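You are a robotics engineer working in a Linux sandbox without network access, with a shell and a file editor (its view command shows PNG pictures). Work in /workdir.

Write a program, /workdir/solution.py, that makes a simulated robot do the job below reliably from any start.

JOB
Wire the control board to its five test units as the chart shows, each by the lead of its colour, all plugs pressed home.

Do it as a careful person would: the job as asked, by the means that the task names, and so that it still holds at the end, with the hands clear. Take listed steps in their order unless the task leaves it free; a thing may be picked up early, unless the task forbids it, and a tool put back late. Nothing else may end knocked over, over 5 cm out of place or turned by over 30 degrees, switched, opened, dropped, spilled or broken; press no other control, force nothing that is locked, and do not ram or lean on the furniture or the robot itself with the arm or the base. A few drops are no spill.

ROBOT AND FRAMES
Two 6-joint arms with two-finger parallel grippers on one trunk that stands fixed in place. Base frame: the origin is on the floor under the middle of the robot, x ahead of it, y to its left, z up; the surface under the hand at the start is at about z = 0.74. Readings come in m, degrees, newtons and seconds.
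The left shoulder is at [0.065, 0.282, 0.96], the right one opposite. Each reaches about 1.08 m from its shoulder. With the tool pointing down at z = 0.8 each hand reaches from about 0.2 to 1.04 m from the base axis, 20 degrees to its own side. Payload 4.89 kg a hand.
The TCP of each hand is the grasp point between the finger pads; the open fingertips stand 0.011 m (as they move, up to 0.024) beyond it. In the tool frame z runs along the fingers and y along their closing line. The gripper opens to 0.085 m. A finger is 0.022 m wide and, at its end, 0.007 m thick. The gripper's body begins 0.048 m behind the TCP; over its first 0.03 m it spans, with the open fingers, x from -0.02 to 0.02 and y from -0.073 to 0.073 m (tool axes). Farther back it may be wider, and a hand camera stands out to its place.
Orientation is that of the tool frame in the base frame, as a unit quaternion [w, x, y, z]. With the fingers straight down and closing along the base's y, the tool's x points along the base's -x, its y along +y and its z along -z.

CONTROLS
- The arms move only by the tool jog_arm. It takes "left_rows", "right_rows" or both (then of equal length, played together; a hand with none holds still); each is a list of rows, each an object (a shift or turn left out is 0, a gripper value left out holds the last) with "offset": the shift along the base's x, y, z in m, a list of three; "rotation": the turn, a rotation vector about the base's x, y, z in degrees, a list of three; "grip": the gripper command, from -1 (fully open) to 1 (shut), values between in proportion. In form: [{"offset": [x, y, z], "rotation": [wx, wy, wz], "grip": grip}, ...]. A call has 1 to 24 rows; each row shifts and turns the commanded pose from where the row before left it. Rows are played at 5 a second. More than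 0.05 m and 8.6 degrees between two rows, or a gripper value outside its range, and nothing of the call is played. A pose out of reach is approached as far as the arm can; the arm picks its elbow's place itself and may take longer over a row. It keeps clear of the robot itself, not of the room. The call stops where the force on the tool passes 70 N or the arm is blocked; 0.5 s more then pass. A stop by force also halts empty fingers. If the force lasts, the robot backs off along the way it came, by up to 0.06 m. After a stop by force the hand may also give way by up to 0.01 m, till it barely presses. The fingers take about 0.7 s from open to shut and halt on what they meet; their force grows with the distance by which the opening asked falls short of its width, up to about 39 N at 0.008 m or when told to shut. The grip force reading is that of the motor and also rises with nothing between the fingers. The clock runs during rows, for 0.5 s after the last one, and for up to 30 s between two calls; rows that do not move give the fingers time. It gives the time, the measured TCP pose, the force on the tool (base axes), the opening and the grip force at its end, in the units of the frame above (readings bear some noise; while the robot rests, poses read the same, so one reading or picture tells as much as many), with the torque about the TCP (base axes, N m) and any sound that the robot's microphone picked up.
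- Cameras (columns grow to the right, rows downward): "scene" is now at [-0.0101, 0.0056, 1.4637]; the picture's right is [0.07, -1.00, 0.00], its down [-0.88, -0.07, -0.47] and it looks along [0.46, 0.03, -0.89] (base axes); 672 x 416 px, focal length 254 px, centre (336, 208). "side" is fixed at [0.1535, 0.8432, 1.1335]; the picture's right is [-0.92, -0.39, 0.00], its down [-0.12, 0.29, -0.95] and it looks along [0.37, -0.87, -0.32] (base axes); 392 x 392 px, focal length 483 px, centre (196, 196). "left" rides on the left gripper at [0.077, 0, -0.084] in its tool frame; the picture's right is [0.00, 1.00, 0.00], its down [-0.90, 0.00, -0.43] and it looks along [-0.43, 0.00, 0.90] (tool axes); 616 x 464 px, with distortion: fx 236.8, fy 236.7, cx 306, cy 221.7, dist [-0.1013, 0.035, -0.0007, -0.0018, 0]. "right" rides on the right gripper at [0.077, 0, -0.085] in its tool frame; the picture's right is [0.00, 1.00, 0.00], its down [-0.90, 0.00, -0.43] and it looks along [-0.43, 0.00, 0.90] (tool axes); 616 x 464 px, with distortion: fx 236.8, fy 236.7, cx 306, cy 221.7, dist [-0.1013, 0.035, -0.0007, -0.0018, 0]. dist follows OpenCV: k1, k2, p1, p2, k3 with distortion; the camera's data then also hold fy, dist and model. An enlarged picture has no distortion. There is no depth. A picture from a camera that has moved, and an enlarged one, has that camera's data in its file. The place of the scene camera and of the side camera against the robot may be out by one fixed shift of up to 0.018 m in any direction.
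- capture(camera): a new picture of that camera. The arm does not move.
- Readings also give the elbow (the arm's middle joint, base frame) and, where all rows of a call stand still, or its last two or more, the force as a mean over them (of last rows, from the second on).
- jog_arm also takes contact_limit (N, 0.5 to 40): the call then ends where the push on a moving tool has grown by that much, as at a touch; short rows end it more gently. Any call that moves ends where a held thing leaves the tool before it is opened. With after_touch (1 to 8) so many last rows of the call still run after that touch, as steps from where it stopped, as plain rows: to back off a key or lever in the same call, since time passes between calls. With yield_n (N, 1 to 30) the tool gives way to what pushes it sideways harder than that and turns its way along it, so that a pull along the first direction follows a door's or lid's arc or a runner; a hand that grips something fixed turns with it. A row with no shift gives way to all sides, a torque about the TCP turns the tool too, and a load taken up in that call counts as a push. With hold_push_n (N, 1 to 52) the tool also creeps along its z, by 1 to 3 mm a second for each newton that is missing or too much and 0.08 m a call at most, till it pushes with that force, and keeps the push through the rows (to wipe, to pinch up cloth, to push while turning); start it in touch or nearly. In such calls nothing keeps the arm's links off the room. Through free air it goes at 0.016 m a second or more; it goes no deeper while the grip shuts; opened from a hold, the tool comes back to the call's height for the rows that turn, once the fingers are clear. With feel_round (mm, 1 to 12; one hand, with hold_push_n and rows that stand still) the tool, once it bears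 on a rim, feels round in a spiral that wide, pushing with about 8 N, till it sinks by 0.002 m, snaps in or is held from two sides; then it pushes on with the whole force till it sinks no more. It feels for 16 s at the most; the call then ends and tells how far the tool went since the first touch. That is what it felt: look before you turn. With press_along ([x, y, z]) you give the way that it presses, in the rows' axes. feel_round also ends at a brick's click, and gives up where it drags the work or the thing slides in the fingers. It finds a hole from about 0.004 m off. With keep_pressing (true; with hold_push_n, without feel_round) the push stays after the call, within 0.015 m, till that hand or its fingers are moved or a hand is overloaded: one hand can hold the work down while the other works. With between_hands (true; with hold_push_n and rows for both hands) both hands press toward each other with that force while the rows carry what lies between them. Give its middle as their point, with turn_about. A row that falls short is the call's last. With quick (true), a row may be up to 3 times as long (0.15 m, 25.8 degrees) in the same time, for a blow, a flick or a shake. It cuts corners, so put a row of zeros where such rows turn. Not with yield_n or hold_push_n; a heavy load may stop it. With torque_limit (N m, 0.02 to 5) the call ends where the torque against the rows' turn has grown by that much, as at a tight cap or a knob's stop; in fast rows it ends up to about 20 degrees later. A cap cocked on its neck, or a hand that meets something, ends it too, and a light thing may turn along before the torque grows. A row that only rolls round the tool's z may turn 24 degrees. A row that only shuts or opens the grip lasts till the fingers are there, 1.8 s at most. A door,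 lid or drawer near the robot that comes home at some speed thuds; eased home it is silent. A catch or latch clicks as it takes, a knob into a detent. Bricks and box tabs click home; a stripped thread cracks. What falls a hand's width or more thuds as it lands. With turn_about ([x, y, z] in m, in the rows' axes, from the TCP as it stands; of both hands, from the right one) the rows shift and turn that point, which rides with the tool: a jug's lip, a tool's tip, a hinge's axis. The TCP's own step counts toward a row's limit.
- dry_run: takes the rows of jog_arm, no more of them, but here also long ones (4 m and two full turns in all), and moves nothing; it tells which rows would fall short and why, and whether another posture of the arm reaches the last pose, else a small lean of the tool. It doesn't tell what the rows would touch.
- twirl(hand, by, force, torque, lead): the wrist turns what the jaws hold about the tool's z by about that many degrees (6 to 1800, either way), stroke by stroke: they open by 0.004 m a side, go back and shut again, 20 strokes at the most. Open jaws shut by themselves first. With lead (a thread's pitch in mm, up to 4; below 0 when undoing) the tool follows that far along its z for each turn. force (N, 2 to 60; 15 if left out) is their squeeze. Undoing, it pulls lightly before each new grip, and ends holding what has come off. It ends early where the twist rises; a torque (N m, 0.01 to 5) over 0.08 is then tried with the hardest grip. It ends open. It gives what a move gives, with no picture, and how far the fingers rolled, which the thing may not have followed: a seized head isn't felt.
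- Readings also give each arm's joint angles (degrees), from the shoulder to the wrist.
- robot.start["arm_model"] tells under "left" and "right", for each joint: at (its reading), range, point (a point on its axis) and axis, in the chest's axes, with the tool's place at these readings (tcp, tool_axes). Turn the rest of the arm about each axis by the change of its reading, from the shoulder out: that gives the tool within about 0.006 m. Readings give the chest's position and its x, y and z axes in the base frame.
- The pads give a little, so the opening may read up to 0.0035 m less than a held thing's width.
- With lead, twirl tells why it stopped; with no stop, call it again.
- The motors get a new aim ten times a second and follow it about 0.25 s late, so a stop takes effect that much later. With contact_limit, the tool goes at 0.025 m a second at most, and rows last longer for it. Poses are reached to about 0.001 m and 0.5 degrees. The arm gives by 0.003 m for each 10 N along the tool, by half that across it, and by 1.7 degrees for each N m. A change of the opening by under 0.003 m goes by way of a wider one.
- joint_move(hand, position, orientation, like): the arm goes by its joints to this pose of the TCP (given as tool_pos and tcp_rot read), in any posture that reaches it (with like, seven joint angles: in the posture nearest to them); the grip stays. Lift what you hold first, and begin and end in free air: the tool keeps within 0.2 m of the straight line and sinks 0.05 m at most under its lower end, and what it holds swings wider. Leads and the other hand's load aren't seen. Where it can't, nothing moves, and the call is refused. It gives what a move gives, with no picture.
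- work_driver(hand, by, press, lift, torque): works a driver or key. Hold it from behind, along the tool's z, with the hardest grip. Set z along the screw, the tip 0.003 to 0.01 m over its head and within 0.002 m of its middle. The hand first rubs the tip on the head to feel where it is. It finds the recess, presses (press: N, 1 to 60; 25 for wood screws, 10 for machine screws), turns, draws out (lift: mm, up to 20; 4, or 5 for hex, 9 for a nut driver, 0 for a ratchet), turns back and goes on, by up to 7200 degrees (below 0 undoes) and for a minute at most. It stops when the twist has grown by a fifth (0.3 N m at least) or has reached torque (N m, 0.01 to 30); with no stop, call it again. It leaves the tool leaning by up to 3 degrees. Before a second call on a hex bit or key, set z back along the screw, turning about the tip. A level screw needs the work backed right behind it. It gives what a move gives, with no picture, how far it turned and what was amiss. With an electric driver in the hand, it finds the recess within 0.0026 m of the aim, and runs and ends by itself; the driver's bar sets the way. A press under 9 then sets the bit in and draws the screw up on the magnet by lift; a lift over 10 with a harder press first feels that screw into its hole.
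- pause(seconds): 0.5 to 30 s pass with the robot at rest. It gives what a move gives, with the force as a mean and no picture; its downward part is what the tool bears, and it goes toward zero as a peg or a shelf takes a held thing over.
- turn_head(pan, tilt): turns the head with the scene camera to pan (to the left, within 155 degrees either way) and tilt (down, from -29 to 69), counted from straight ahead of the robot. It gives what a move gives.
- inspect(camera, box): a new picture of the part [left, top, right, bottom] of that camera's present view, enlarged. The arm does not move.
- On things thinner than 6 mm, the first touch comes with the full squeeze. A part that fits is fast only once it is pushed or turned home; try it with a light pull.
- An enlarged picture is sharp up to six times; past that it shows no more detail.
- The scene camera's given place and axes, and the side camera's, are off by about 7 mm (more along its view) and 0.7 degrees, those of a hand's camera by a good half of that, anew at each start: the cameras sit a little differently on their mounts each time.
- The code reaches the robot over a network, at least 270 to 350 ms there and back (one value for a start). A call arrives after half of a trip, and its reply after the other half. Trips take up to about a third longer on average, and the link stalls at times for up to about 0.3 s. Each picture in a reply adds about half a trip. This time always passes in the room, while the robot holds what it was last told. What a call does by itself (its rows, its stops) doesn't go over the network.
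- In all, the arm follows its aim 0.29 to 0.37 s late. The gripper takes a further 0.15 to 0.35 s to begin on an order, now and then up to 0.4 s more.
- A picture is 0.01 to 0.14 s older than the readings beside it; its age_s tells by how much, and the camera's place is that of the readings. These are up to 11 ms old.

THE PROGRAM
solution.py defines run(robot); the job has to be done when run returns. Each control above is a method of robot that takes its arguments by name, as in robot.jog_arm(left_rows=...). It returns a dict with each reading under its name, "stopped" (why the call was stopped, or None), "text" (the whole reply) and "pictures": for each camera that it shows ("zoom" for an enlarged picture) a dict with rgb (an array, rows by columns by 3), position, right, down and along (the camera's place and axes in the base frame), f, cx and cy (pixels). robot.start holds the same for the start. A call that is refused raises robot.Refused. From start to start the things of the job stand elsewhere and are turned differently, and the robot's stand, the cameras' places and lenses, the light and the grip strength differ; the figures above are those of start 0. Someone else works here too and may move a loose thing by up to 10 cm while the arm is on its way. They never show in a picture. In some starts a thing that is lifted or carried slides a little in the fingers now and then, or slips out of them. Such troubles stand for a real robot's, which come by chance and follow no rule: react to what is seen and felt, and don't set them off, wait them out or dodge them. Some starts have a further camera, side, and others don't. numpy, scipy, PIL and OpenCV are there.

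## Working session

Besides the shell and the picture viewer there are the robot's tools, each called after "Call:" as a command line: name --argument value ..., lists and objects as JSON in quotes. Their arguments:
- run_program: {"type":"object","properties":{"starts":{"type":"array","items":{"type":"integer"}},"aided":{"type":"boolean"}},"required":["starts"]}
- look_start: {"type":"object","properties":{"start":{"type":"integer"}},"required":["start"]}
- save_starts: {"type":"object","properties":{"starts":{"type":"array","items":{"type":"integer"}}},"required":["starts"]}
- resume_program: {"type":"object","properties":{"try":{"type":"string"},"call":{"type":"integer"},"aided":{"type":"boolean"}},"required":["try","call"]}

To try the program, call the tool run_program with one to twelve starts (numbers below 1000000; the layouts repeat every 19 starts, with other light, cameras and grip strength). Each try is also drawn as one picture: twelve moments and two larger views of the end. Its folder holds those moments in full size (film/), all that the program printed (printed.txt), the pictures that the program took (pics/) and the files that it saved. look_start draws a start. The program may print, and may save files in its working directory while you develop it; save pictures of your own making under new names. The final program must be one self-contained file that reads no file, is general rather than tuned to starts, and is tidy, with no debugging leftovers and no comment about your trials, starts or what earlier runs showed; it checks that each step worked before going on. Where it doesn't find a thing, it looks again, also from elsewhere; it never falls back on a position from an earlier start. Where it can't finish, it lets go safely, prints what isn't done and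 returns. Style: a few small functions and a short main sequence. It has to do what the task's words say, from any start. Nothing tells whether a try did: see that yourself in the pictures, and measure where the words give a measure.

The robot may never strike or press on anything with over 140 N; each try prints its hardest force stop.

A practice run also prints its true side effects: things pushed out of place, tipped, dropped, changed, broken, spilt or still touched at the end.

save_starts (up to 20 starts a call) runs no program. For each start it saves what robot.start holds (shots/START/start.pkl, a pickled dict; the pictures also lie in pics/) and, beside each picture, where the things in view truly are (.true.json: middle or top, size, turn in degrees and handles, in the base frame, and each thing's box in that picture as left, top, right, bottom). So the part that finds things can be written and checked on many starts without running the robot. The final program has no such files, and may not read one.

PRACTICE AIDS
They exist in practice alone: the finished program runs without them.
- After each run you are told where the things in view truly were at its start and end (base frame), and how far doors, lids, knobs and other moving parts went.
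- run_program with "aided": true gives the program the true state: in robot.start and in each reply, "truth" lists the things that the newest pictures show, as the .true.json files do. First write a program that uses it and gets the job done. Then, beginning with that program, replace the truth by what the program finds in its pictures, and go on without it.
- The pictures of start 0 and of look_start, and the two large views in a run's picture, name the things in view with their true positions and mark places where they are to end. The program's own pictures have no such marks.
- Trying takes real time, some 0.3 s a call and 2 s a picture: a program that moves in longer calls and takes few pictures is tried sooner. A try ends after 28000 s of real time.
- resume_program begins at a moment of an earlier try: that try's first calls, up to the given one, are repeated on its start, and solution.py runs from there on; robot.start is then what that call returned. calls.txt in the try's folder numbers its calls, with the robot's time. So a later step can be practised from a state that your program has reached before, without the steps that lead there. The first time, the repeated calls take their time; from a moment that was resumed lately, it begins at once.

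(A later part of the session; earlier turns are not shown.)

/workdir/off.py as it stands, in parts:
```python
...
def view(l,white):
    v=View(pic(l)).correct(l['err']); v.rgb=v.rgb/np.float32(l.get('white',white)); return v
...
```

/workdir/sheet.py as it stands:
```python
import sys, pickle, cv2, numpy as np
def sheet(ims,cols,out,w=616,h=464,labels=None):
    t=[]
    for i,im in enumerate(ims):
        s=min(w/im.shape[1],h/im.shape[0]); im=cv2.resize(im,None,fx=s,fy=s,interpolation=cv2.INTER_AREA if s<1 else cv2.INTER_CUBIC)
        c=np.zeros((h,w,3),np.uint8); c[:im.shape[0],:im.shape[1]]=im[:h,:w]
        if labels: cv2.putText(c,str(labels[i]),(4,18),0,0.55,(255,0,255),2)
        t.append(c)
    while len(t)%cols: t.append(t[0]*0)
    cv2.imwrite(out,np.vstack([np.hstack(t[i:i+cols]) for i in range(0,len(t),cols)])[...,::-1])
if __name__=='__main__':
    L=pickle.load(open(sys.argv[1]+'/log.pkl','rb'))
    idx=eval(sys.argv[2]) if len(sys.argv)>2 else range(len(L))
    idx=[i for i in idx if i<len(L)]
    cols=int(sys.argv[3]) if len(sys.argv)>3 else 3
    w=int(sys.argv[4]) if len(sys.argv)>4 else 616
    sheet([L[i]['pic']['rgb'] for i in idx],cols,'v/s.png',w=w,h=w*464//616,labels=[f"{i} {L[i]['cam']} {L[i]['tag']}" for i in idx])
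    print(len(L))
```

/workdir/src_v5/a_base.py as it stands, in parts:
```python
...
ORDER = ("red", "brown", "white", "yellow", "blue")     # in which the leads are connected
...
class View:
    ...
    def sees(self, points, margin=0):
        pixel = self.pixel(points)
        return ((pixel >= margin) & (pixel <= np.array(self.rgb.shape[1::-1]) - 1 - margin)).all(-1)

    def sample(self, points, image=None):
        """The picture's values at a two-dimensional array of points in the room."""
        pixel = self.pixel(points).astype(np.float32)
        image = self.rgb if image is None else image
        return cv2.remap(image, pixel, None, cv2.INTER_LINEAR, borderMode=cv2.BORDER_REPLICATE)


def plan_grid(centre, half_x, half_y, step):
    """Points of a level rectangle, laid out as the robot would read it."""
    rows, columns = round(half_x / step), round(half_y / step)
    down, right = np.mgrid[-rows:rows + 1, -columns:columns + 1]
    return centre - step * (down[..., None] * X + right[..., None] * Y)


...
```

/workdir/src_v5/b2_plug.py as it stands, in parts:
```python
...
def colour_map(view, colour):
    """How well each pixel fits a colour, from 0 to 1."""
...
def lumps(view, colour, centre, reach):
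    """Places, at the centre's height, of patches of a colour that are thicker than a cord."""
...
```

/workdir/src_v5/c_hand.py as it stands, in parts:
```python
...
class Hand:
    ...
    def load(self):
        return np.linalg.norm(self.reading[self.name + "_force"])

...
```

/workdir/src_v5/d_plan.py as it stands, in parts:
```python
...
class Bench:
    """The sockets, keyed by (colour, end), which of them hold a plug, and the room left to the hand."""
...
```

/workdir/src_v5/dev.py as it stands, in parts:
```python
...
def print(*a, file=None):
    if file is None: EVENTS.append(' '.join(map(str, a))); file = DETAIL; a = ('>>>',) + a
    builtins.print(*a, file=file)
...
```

Call:
run_program --starts '[31,32,24,27]' --aided true

```text
start 31: the program ran to its end; ended at 920 s after 458 calls; force stops 0; side effects: none; picture: runs/021_start31/film.png
truly, at the start (base frame, m): brown lead middle [0.313, -0.11, 0.747]; brown plug middle [0.309, -0.003, 0.747], turned -10.0 degrees; brown plug middle [0.356, -0.012, 0.747], turned -10.0 degrees; red lead middle [0.304, -0.254, 0.743]; red plug middle [0.294, -0.145, 0.746], turned -8.0 degrees; red plug middle [0.342, -0.152, 0.746], turned -8.0 degrees; yellow lead middle [0.321, 0.228, 0.743]; yellow plug middle [0.313, 0.337, 0.746], turned -9.0 degrees; yellow plug middle [0.36, 0.329, 0.746], turned -9.0 degrees; white lead middle [0.352, 0.042, 0.744]; white plug middle [0.322, 0.092, 0.746], turned 19.0 degrees; white plug middle [0.368, 0.108, 0.746], turned 19.0 degrees; blue lead middle [0.229, -0.107, 0.743]; blue plug middle [0.225, 0.002, 0.746], turned -11.0 degrees; blue plug middle [0.272, -0.007, 0.746], turned -11.0 degrees; wiring chart middle [0.723, -0.007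, 0.873], turned -91.0 degrees
truly, at the end (base frame, m): brown lead middle [0.431, 0.1, 0.789]; brown plug middle [0.45, 0.084, 0.788], turned 90.0 degrees; brown plug middle [0.45, 0.17, 0.788], turned -90.0 degrees; red lead middle [0.434, 0.117, 0.802]; red plug middle [0.448, 0.02, 0.789], turned 90.0 degrees; red plug middle [0.45, 0.25, 0.788], turned -90.0 degrees; yellow lead middle [0.435, -0.008, 0.801]; yellow plug middle [0.451, 0.052, 0.788], turned 90.0 degrees; yellow plug middle [0.45, -0.12, 0.788], turned 90.0 degrees; white lead middle [0.352, 0.045, 0.744]; white plug middle [0.328, 0.098, 0.746], turned 15.0 degrees; white plug middle [0.368, 0.108, 0.746], turned 18.0 degrees; blue lead middle [0.239, -0.103, 0.743]; blue plug middle [0.225, 0.004, 0.746], turned -13.0 degrees; blue plug middle [0.308, -0.008, 0.746], turned -23.0 degrees; spares carton middle [0.355, -0.4, 0.75], turned -85.0 degrees
brown row 0.45 A: -183,-125,68 t1 h42 > -142,-79,9 t90 h16 | B: -181,-166,66 t2 h42 > -141,-80,9 t90 h16 | C: -157,-204,65 t1 h43 > -157,-196,9 t90 h16 | D: -168,-183,66 t2 h42 > -154,-175,13 t73 h30 | E: -199,-159,66 t2 h43 > -200,-154,7 t90 h13 | F: -164,-40,82 t18 h47 > -152,-67,14 t77 h30 | C: -175,-185,65 t1 h42 > -170,-176,8 t86 h16 | A: -204,-172,67 t4 h43 > -185,-153,11 t83 h23
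red row 0.45 A: -183,-132,68 t3 h43 > -141,-83,8 t90 h15 | B: -167,-124,64 t6 h44 > -169,-125,11 t90 h21 | C: -142,-178,63 t6 h43 > -84,-174,9 t90 h16 | D: -183,-163,59 t2 h43 > -172,-144,9 t90 h17 | E: -181,-143,57 t6 h43 > -179,-148,9 t90 h17 | F: -236,-111,57 t4 h43 > -229,-108,10 t86 h19 | C: -156,-168,60 t5 h43 > -144,-153,9 t90 h16 | A: -216,-148,58 t2 h42 > -224,-132,7 t90 h13
yellow row 0.45 A: -190,-103,73 t3 h43 > -183,-93,11 t81 h22 | B: -191,-166,63 t2 h42 > -176,-138,10 t87 h19 | C: -143,-179,62 t6 h44 > -39,-249,7 t90 h13 | D: -274,-142,79 t23 h46 > -168,-145,8 t86 h16 | E: -174,-174,61 t3 h43 > -155,-167,7 t90 h13 | F: -235,-109,64 t6 h44 > -217,-97,7 t90 h13 | C: -146,-173,66 t6 h44 > -122,-175,7 t90 h13 | A: -215,-118,64 t4 h43 > -211,-113,8 t87 h14

start 32: the program ran to its end; ended at 1000 s after 476 calls; force stops 0; side effects: wr yellow lead a is still touched; wr yellow lead is still touched; picture: runs/021_start32/film.png
truly, at the start (base frame, m): brown lead middle [0.336, -0.205, 0.744]; brown plug middle [0.331, -0.095, 0.746], turned -10.0 degrees; brown plug middle [0.377, -0.106, 0.746], turned -10.0 degrees; red lead middle [0.324, -0.227, 0.745]; red plug middle [0.235, -0.169, 0.746], turned 39.0 degrees; red plug middle [0.271, -0.127, 0.747], turned 38.0 degrees; yellow lead middle [0.241, 0.242, 0.743]; yellow plug middle [0.277, 0.344, 0.746], turned -32.0 degrees; yellow plug middle [0.318, 0.319, 0.746], turned -32.0 degrees; white lead middle [0.349, 0.075, 0.743]; white plug middle [0.323, 0.181, 0.746], turned 1.0 degrees; white plug middle [0.371, 0.182, 0.746], turned 1.0 degrees; blue lead middle [0.255, -0.076, 0.743]; blue plug middle [0.228, -0.004, 0.746], turned -10.0 degrees; blue plug middle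 [0.275, -0.012, 0.746], turned -10.0 degrees; wiring chart middle [0.72, 0.061, 0.873], turned -82.0 degrees
truly, at the end (base frame, m): brown lead middle [0.444, 0.095, 0.801]; brown plug middle [0.451, 0.085, 0.789], turned 90.0 degrees; brown plug middle [0.45, 0.17, 0.788], turned -91.0 degrees; red lead middle [0.439, 0.114, 0.807]; red plug middle [0.45, 0.25, 0.788], turned 90.0 degrees; red plug middle [0.45, 0.02, 0.788], turned -90.0 degrees; yellow lead middle [0.392, 0.042, 0.799]; yellow plug middle [0.476, 0.051, 0.846], turned 90.0 degrees; yellow plug middle [0.264, -0.062, 0.747], turned 51.0 degrees; white lead middle [0.352, 0.077, 0.743]; white plug middle [0.324, 0.183, 0.746], turned 6.0 degrees; white plug middle [0.371, 0.182, 0.746], turned 1.0 degrees; blue lead middle [0.265, -0.073, 0.743]; blue plug middle [0.228, -0.003, 0.746], turned -8.0 degrees; blue plug middle [0.323, 0.002, 0.746], turned -46.0 degrees; wiring chart middle [0.72, 0.061, 0.873], turned -82.0 degrees
brown row 0.45 A: -185,-129,69 t3 h42 > -196,-102,11 t79 h25 | B: -189,-168,67 t2 h43 > -186,-145,10 t87 h19 | C: -155,-211,58 t1 h42 > -116,-184,9 t90 h16 | D: -185,-171,57 t2 h43 > -194,-160,10 t86 h19 | E: -177,-151,57 t5 h44 > -180,-147,10 t90 h18 | F: -242,-186,60 t18 h46 > -220,-122,10 t87 h19 | C: -155,-175,56 t4 h43 > -144,-153,9 t90 h16 | A: -195,-223,63 t15 h46 > -227,-132,9 t90 h16
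red row 0.45 A: -173,-139,72 t3 h43 > -145,-99,10 t88 h18 | B: -191,-172,72 t4 h43 > -179,-137,9 t90 h16 | C: -154,-219,67 t5 h43 > -95,-196,9 t90 h16 | D: -175,-188,66 t4 h43 > -179,-156,9 t90 h16 | E: -187,-169,65 t4 h43 > -161,-164,8 t94 h16 | F: -224,-114,61 t1 h42 > -227,-97,9 t88 h17 | C: -158,-179,64 t2 h43 > -147,-165,9 t90 h16 | A: -210,-149,62 t2 h43 > -204,-141,9 t90 h16
red lead: the plug cannot be seated as it is held
yellow row 0.45 A: -189,-106,75 t2 h43 > -182,-94,9 t85 h19 | B: -196,-162,74 t2 h43 > -189,-141,11 t92 h14 | C: -136,-208,71 t1 h42 > -137,-192,7 t90 h13 | D: -201,-115,73 t6 h44 > -189,-125,9 t90 h16 | E: -166,-157,70 t4 h43 > -106,-165,7 t90 h13 | F: -235,-112,64 t5 h43 > -224,-101,7 t90 h13 | C: -158,-199,65 t1 h42 > -124,-150,7 t90 h13 | A: -190,-241,78 t21 h44 > -203,-143,8 t92 h15
the plug did not go in

start 24: the program ran to its end; ended at 931 s after 436 calls; force stops 0; side effects: wr yellow lead a is still touched; picture: runs/021_start24/film.png
truly, at the start (base frame, m): brown lead middle [0.371, -0.19, 0.743]; brown plug middle [0.336, -0.087, 0.746], turned 6.0 degrees; brown plug middle [0.383, -0.082, 0.746], turned 6.0 degrees; red lead middle [0.22, -0.266, 0.743]; red plug middle [0.217, -0.157, 0.747], turned -11.0 degrees; red plug middle [0.264, -0.166, 0.747], turned -11.0 degrees; yellow lead middle [0.29, 0.21, 0.743]; yellow plug middle [0.291, 0.318, 0.746], turned -13.0 degrees; yellow plug middle [0.338, 0.307, 0.746], turned -13.0 degrees; white lead middle [0.375, 0.063, 0.743]; white plug middle [0.331, 0.159, 0.746], turned 18.0 degrees; white plug middle [0.377, 0.174, 0.746], turned 18.0 degrees; blue lead middle [0.25, -0.096, 0.743]; blue plug middle [0.241, -0.002, 0.746], turned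 -26.0 degrees; blue plug middle [0.284, -0.023, 0.746], turned -26.0 degrees; wiring chart middle [0.69, 0.027, 0.873], turned -91.0 degrees
truly, at the end (base frame, m): brown lead middle [0.43, 0.096, 0.797]; brown plug middle [0.451, 0.084, 0.788], turned 90.0 degrees; brown plug middle [0.45, 0.17, 0.788], turned -91.0 degrees; red lead middle [0.451, 0.107, 0.818]; red plug middle [0.45, 0.25, 0.788], turned -91.0 degrees; red plug middle [0.45, 0.021, 0.789], turned 88.0 degrees; yellow lead middle [0.385, 0.02, 0.794]; yellow plug middle [0.434, 0.052, 0.848], turned 90.0 degrees; yellow plug middle [0.239, -0.051, 0.746], turned -168.0 degrees; white lead middle [0.375, 0.066, 0.743]; white plug middle [0.332, 0.163, 0.746], turned 21.0 degrees; white plug middle [0.377, 0.174, 0.746], turned 18.0 degrees; blue lead middle [0.25, -0.089, 0.743]; blue plug middle [0.244, 0.002, 0.746], turned -26.0 degrees; blue plug middle [0.305, -0.015, 0.746], turned -45.0 degrees; wiring chart middle [0.69, 0.027, 0.873], turned -91.0 degrees
brown row 0.45 A: -283,-118,80 t19 h46 > -230,-79,9 t88 h17 | B: -192,-169,64 t2 h42 > -194,-154,10 t87 h18 | C: -148,-180,64 t5 h43 > -140,-177,13 t97 h23 | D: -191,-145,67 t6 h44 > -193,-158,9 t88 h17 | E: -180,-154,65 t4 h43 > -190,-139,9 t90 h16 | F: -214,-1,85 t23 h47 > -232,-8,7 t90 h13 | C: -155,-169,66 t5 h44 > -144,-169,11 t97 h19 | A: -204,-142,63 t1 h42 > -216,-118,9 t90 h16
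red row 0.45 A: -174,-149,75 t5 h43 > -152,-131,8 t89 h13 | B: -160,-167,73 t2 h43 > -150,-149,11 t96 h23 | C: -175,-186,73 t4 h44 > -155,-186,7 t90 h13 | D: -163,-254,86 t17 h46 > -147,-168,7 t90 h13 | E: -203,-232,79 t11 h45 > -182,-176,9 t90 h16 | F: -201,-68,74 t7 h44 > -193,-126,7 t90 h13 | C: -173,-178,71 t5 h44 > -171,-175,9 t90 h16 | A: -201,-177,73 t7 h44 > -176,-144,9 t90 h17
yellow row 0.45 A: -186,-104,75 t3 h43 > -173,-98,14 t88 h17 | B: -189,-160,71 t3 h42 > -177,-126,8 t89 h15 | C: -148,-199,71 t3 h43 > -133,-204,8 t89 h13 | D: -85,-95,81 t15 h45 > -159,-94,12 t73 h28 | E: -264,-144,73 t22 h44 > -214,-121,8 t87 h15 | F: -231,-112,67 t12 h45 > -218,-92,7 t90 h13 | C: -166,-184,66 t11 h45 > -139,-187,8 t90 h14 | A: -203,-98,67 t3 h43 > -207,-118,7 t90 h13
the plug did not go in

start 27: the program ran to its end; ended at 915 s after 448 calls; force stops 0; side effects: wr yellow lead a is still touched; picture: runs/021_start27/film.png
truly, at the start (base frame, m): brown lead middle [0.43, -0.079, 0.743]; brown plug middle [0.381, 0.016, 0.746], turned 17.0 degrees; brown plug middle [0.427, 0.03, 0.747], turned 17.0 degrees; red lead middle [0.316, -0.273, 0.743]; red plug middle [0.306, -0.164, 0.746], turned -7.0 degrees; red plug middle [0.353, -0.171, 0.746], turned -7.0 degrees; yellow lead middle [0.346, 0.252, 0.743]; yellow plug middle [0.375, 0.356, 0.746], turned -28.0 degrees; yellow plug middle [0.417, 0.334, 0.746], turned -28.0 degrees; white lead middle [0.403, 0.083, 0.748]; white plug middle [0.384, 0.169, 0.746], turned -6.0 degrees; white plug middle [0.432, 0.164, 0.746], turned -6.0 degrees; blue lead middle [0.26, -0.04, 0.743]; blue plug middle [0.286, 0.065, 0.746], turned -27.0 degrees; blue plug middle [0.329, 0.044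, 0.746], turned -27.0 degrees; spares carton middle [0.405, -0.35, 0.75], turned -85.0 degrees
truly, at the end (base frame, m): brown lead middle [0.48, 0.147, 0.793]; brown plug middle [0.501, 0.134, 0.788], turned 90.0 degrees; brown plug middle [0.5, 0.22, 0.788], turned -91.0 degrees; red lead middle [0.506, 0.172, 0.832]; red plug middle [0.5, 0.3, 0.788], turned -90.0 degrees; red plug middle [0.499, 0.07, 0.788], turned 90.0 degrees; yellow lead middle [0.439, 0.081, 0.796]; yellow plug middle [0.486, 0.1, 0.846], turned 90.0 degrees; yellow plug middle [0.299, -0.003, 0.746], turned -8.0 degrees; white lead middle [0.4, 0.088, 0.747]; white plug middle [0.389, 0.178, 0.746], turned -11.0 degrees; white plug middle [0.432, 0.164, 0.746], turned -8.0 degrees; blue lead middle [0.258, -0.035, 0.758]; blue plug middle [0.277, 0.071, 0.746], turned -64.0 degrees; blue plug middle [0.338, 0.036, 0.748], turned 41.0 degrees; wiring chart middle [0.76, 0.012, 0.873], turned -101.0 degrees
brown row 0.50 A: -182,-127,65 t3 h43 > -155,-98,11 t90 h20 | B: -179,-159,62 t3 h43 > -146,-103,9 t90 h16 | C: -153,-196,61 t6 h44 > -49,-249,10 t90 h18 | D: -178,-156,65 t7 h44 > -173,-164,9 t90 h16 | E: -190,-155,63 t5 h44 > -177,-145,9 t90 h16 | F: -228,-126,61 t4 h43 > -214,-109,9 t90 h16 | C: -173,-187,59 t3 h43 > -163,-165,9 t90 h16 | A: -204,-156,59 t3 h43 > -191,-148,9 t90 h16
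red row 0.50 A: -175,-146,70 t5 h44 > -153,-125,7 t90 h13 | B: -168,-194,68 t7 h44 > -142,-159,7 t90 h13 | C: -174,-180,66 t6 h44 > -145,-183,7 t90 h13 | D: -170,-150,67 t4 h43 > -155,-172,7 t90 h13 | E: -198,-151,66 t4 h44 > -177,-152,7 t90 h13 | F: -191,-65,69 t7 h45 > -180,-89,7 t90 h13 | C: -178,-180,63 t4 h43 > -151,-174,7 t90 h13 | A: -203,-159,64 t4 h44 > -175,-146,7 t90 h13
yellow row 0.50 A: -186,-106,75 t3 h42 > -164,-92,9 t90 h15 | B: -189,-162,70 t2 h43 > -170,-120,8 t90 h15 | C: -145,-201,70 t2 h43 > -58,-247,7 t90 h13 | D: -191,-147,67 t7 h44 > -179,-148,7 t90 h13 | E: -176,-158,69 t5 h43 > -149,-162,7 t90 h13 | F: -214,-66,69 t5 h44 > -214,-80,8 t88 h14 | C: -147,-179,70 t5 h44 > -122,-179,7 t90 h13 | A: -217,-144,62 t3 h43 > -213,-122,7 t90 h13
the plug did not go in
```

```bash
cd /workdir; for s in 27 24 32; do ls runs/021_start$s/pics/*.png | tail -4; done; ls runs/021_start27/film; python3 - <<'E'
import glob,cv2,numpy as np
from sheet import sheet
ims=[];labs=[]
for s in (27,24,32):
    fs=sorted(glob.glob(f'runs/021_start{s}/pics/*.png'))[-3:]
    for f in fs: ims.append(cv2.imread(f)[...,::-1]); labs.append(f[9:])
    f=sorted(glob.glob(f'runs/021_start{s}/film/*'))[-1]; ims.append(cv2.imread(f)[...,::-1]); labs.append(f[9:])
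sheet(ims,4,'v/s.png',w=460,h=345,labels=labs)
E
```

```text
runs/021_start27/pics/471_zoom.png
runs/021_start27/pics/476_zoom.png
runs/021_start27/pics/484_zoom.png
runs/021_start27/pics/494_zoom.png
runs/021_start24/pics/456_zoom.png
runs/021_start24/pics/461_zoom.png
runs/021_start24/pics/469_zoom.png
runs/021_start24/pics/480_zoom.png
runs/021_start32/pics/496_zoom.png
runs/021_start32/pics/501_zoom.png
runs/021_start32/pics/510_zoom.png
runs/021_start32/pics/520_zoom.png
00_0s.png
01_33s.png
02_74s.png
03_101s.png
04_151s.png
05_217s.png
06_302s.png
07_422s.png
08_582s.png
09_682s.png
10_802s.png
11_915s.png
```

View /workdir/v/s.png

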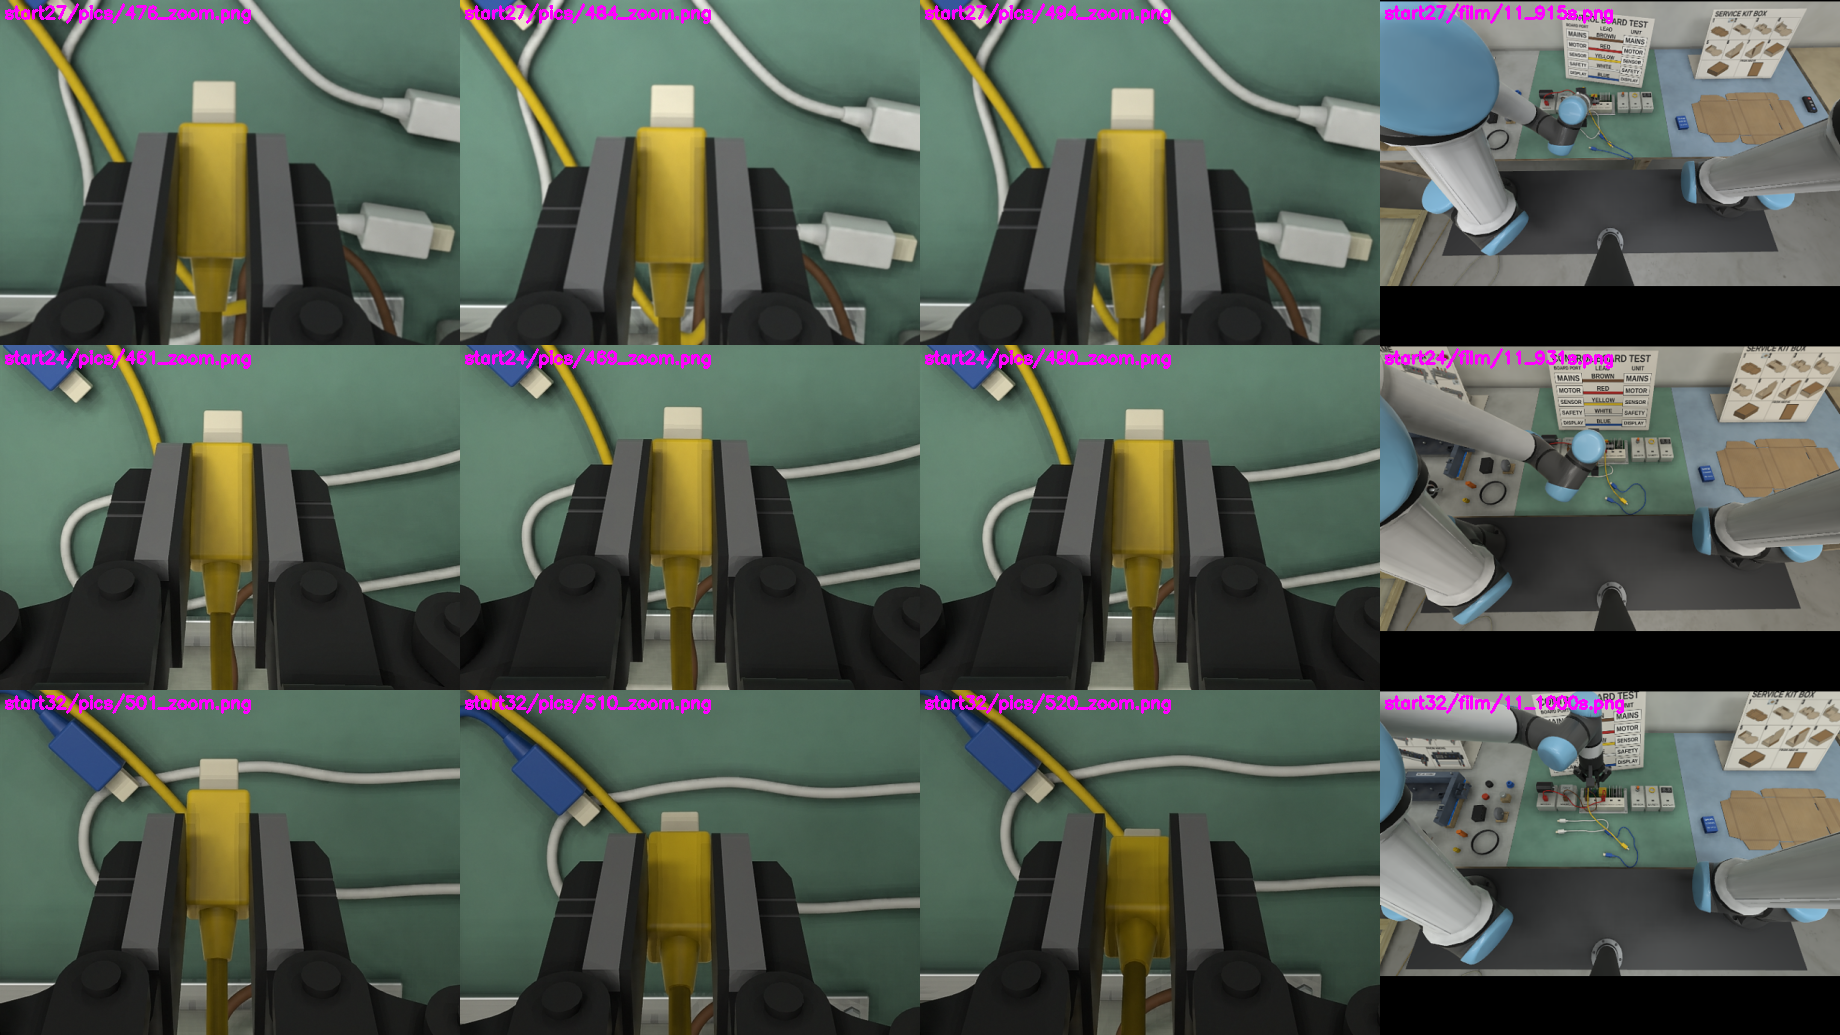

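```bash
cd /workdir; python3 - <<'E'
import pickle,cv2,numpy as np
from sheet import sheet
ims=[];labs=[]
for s in (27,24,32,31):
    P=pickle.load(open(f'runs/021_start{s}/pics.pkl','rb'))
    for k in (17,21,32,33):
        ims.append(cv2.imdecode(P[k][1],1)); labs.append(f'{s} {k} {P[k][0]}')
print(ims[0].shape)
sheet(ims,4,'v/s.png',w=480,h=370,labels=labs)
E
```

```text
(416, 672, 3)
```

View /workdir/v/s.png

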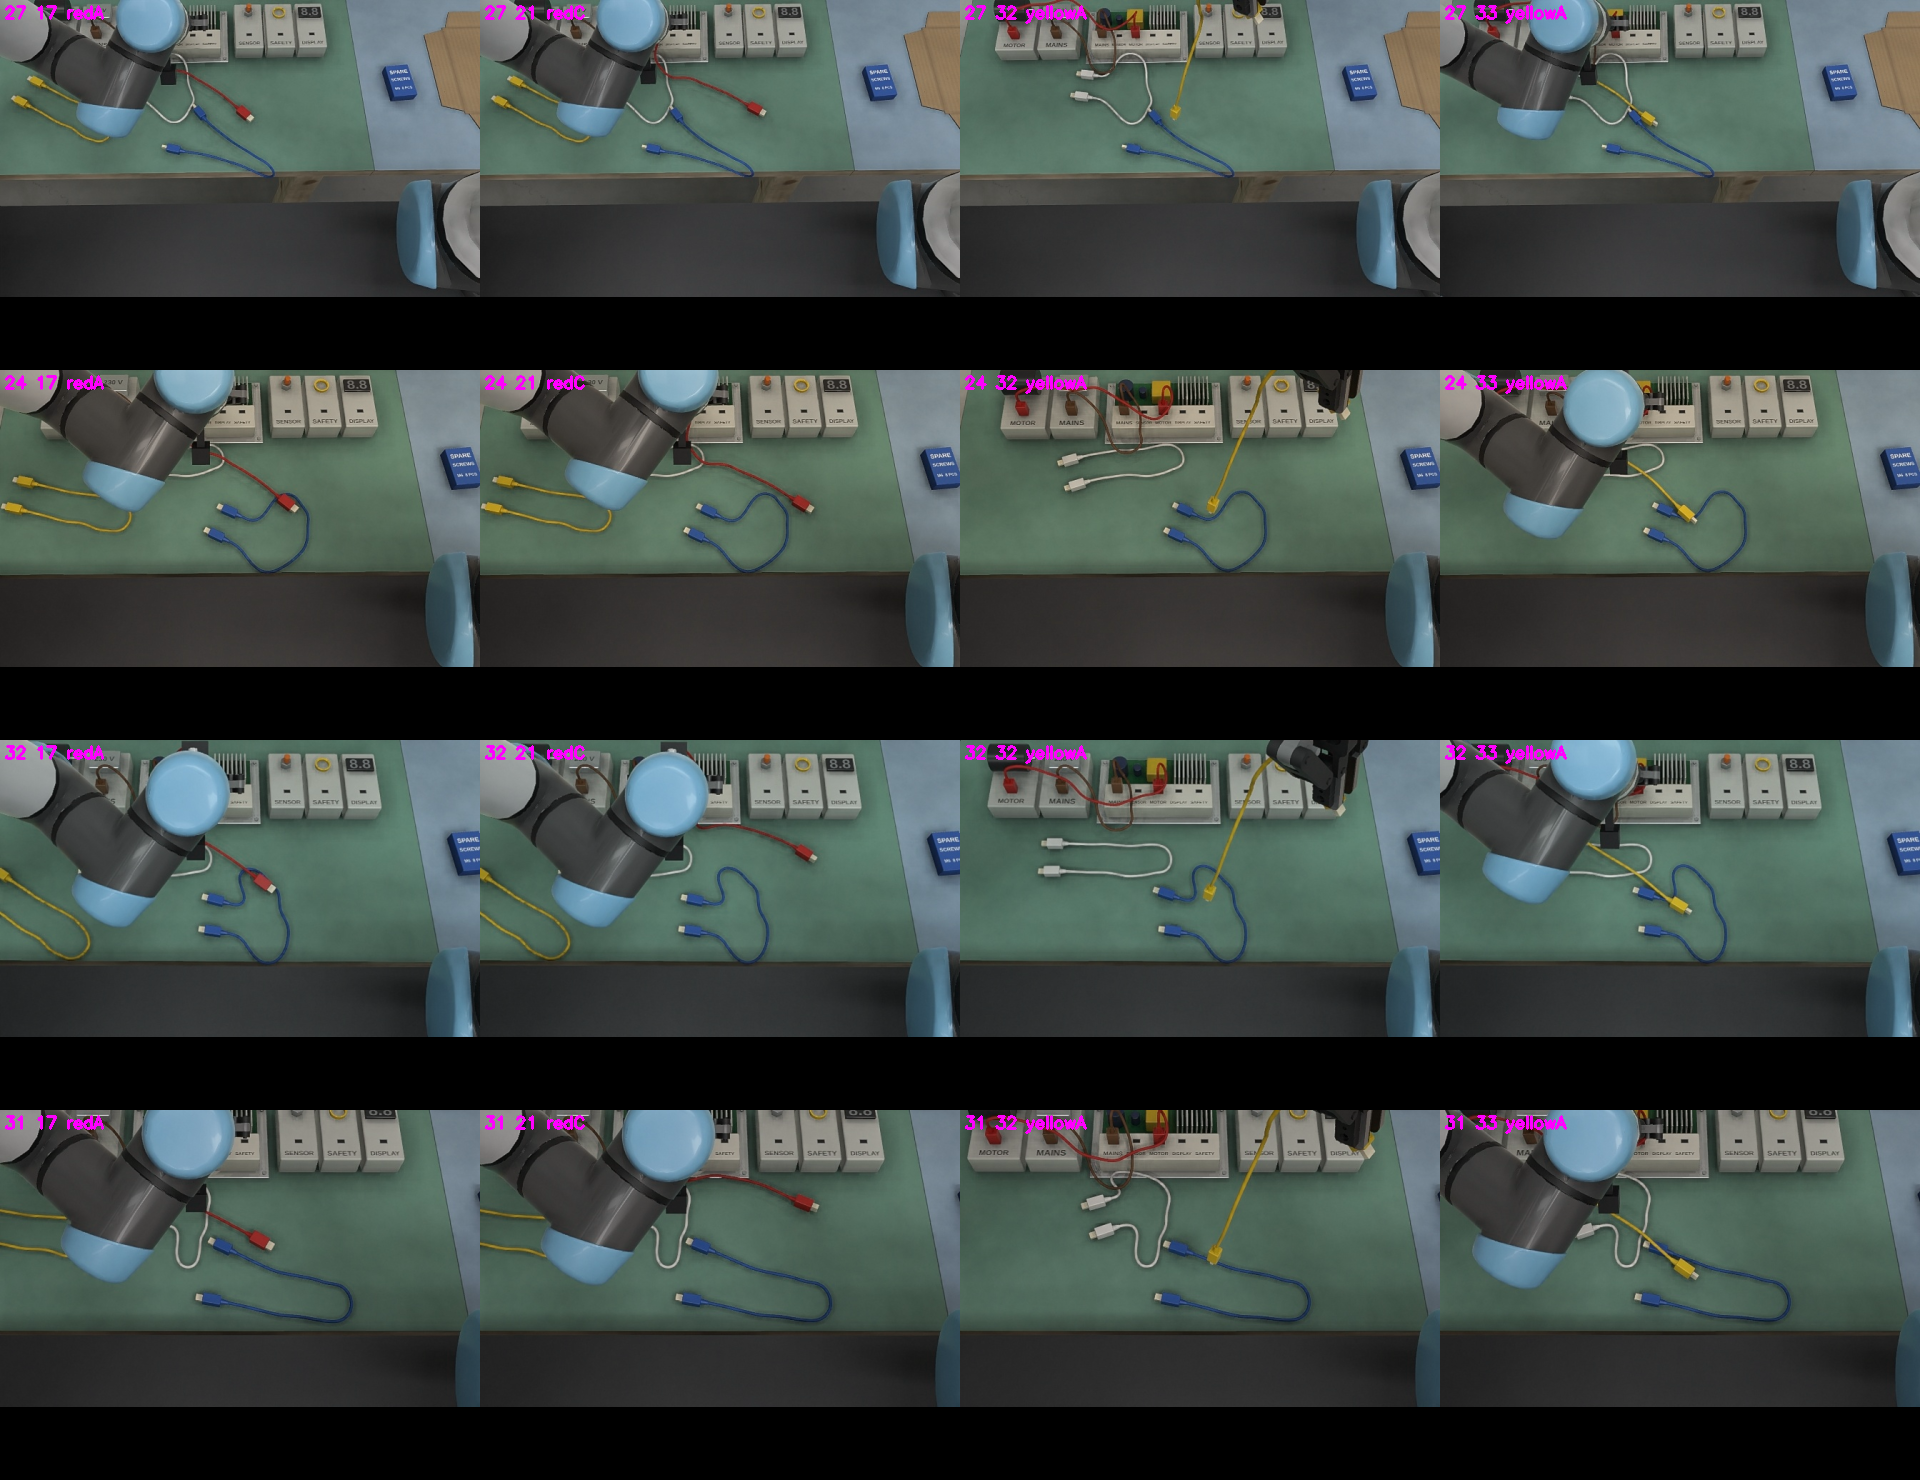

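```bash
cd /workdir; cat > t32.py <<'E'
exec(open('off.py').read())
import glob
def free_length(view, colour, spot):
    step=0.0005
    grid = plan_grid(spot, 0.06, 0.06, step)
    mask = (view.sample(grid, colour_map(view, colour)) > 0.5) & view.sees(grid)
    _, parts = cv2.connectedComponents(np.uint8(mask))
    own = parts == parts[120,120]
    return np.linalg.norm(grid[own]-spot,axis=1).max() if parts[120,120] else -1
for run in sorted(glob.glob('runs/019_start*')+glob.glob('runs/020_start*'),key=lambda r:int(r.split('start')[1])%19):
    try: W=pickle.load(open(f'{run}/wiring.pkl','rb'))[0]
    except Exception: continue
    L=load(run); B=Bench(W)
    i=next(i for i,l in enumerate(L) if l['tag'].startswith('plug_spots'))
    vs=[view(L[k],1) for k in (i,i+1)]; out=[]
    for colour in ORDER:
        o=[]
        for v,side in zip(vs,(-0.19,0.19)):
            c=np.array([B.row-0.14,B.middle+side,B.table+0.01])
            for s in lumps(v,colour,c,0.3):
                if B.row-0.262<s[0]<B.row-0.04 and abs(s[1]-B.middle)<0.39: o.append('%.0f'%(1e3*free_length(v,colour,s)))
        out.append(colour[:2]+' '+','.join(o))
    print(int(run.split('start')[1])%19,run[5:8],' | '.join(out))
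E
python3 t32.py
```

```text
0 019 re 60,60,60,60 | br 66,65,62,66 | wh 62,62 | ye 79,66 | bl 52,60,60,60,60
1 019 re 60,60 | br 60,60,28,30 | wh 61,61 | ye 62,62 | bl 69,68,68,68
2 019 re 62,62 | br 64,63,63,50 | wh 69,65,64 | ye 61 | bl 66,66,66,66
2 020 re 62,62 | br 63,63,63,46 | wh 69,65,69,64 | ye 61 | bl 66,66,66,66
3 019 re 60,60 | br 62,62,27,36 | wh 62,62 | ye 65,65 | bl 60,61,60,61
3 020 re 60,60 | br 62,62,30,39 | wh 62,62 | ye 65,65 | bl 60,61,60,61
4 019 re 66,65 | br 60,60,60,60 | wh 60,60 | ye 69,69 | bl 62,62,62,62
5 019 re 61,61 | br 61,61,14,12 | wh 63,63 | ye 62,62 | bl 62,77,62,77
5 020 re 61,61 | br 61,61,14,12 | wh 63,63 | ye 62,62 | bl 62,77,62,77
6 019 re 60,60 | br 60,60,58,54 | wh 62,62 | ye 60,60 | bl 60,60,60,60
6 020 re 60,60 | br 60,60,57,51 | wh 62,62 | ye 60,60 | bl 52,60,60,60,60
7 019 re 60,61 | br 61,61,47,53 | wh 61,61 | ye 60,60 | bl 68,68,69
8 020 re 61,61 | br 63,63,63,56 | wh 85,76,85,85,65,68 | ye 69,69 | bl 52,68,68,68,68
9 020 re 60,60,55,53 | br 62,62,10 | wh 61,61 | ye 61,61 | bl 66,65,66,65
10 020 re 62,63 | br 62,62,62,58 | wh 85,68 | ye 69,70 | bl 65,66
12 020 re 28 | br 61,62,61,62 | wh 85,79 | ye 61,61 | bl 61,61,61,61
13 020 re 81,82 | br 61,61 | wh 60,60 | ye 71,72 | bl 81,72,81,72
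14 020 re 61,62 | br 61,61,61,61 | wh 61,63,61,63 | ye 60,61 | bl 62,62,62,62
15 019 re 65,66 | br 61,61,43,35 | wh 62,62 | ye 60,60 | bl 62,62,62,62
16 019 re 60,60 | br 61,61,49,40 | wh 60,60 | ye 61,61 | bl 65,66,65,66
17 019 re 60,60 | br 65,65,22,43 | wh 65,65 | ye 67,68 | bl 84,74,51,74
17 020 re 60,60 | br 65,65,25,46 | wh 65,65 | ye 67,68 | bl 84,75,53,75
18 019 re 60,60 | br 62,62,17,13 | wh 60,60 | ye 63,63 | bl 52,60,60,60,60
```

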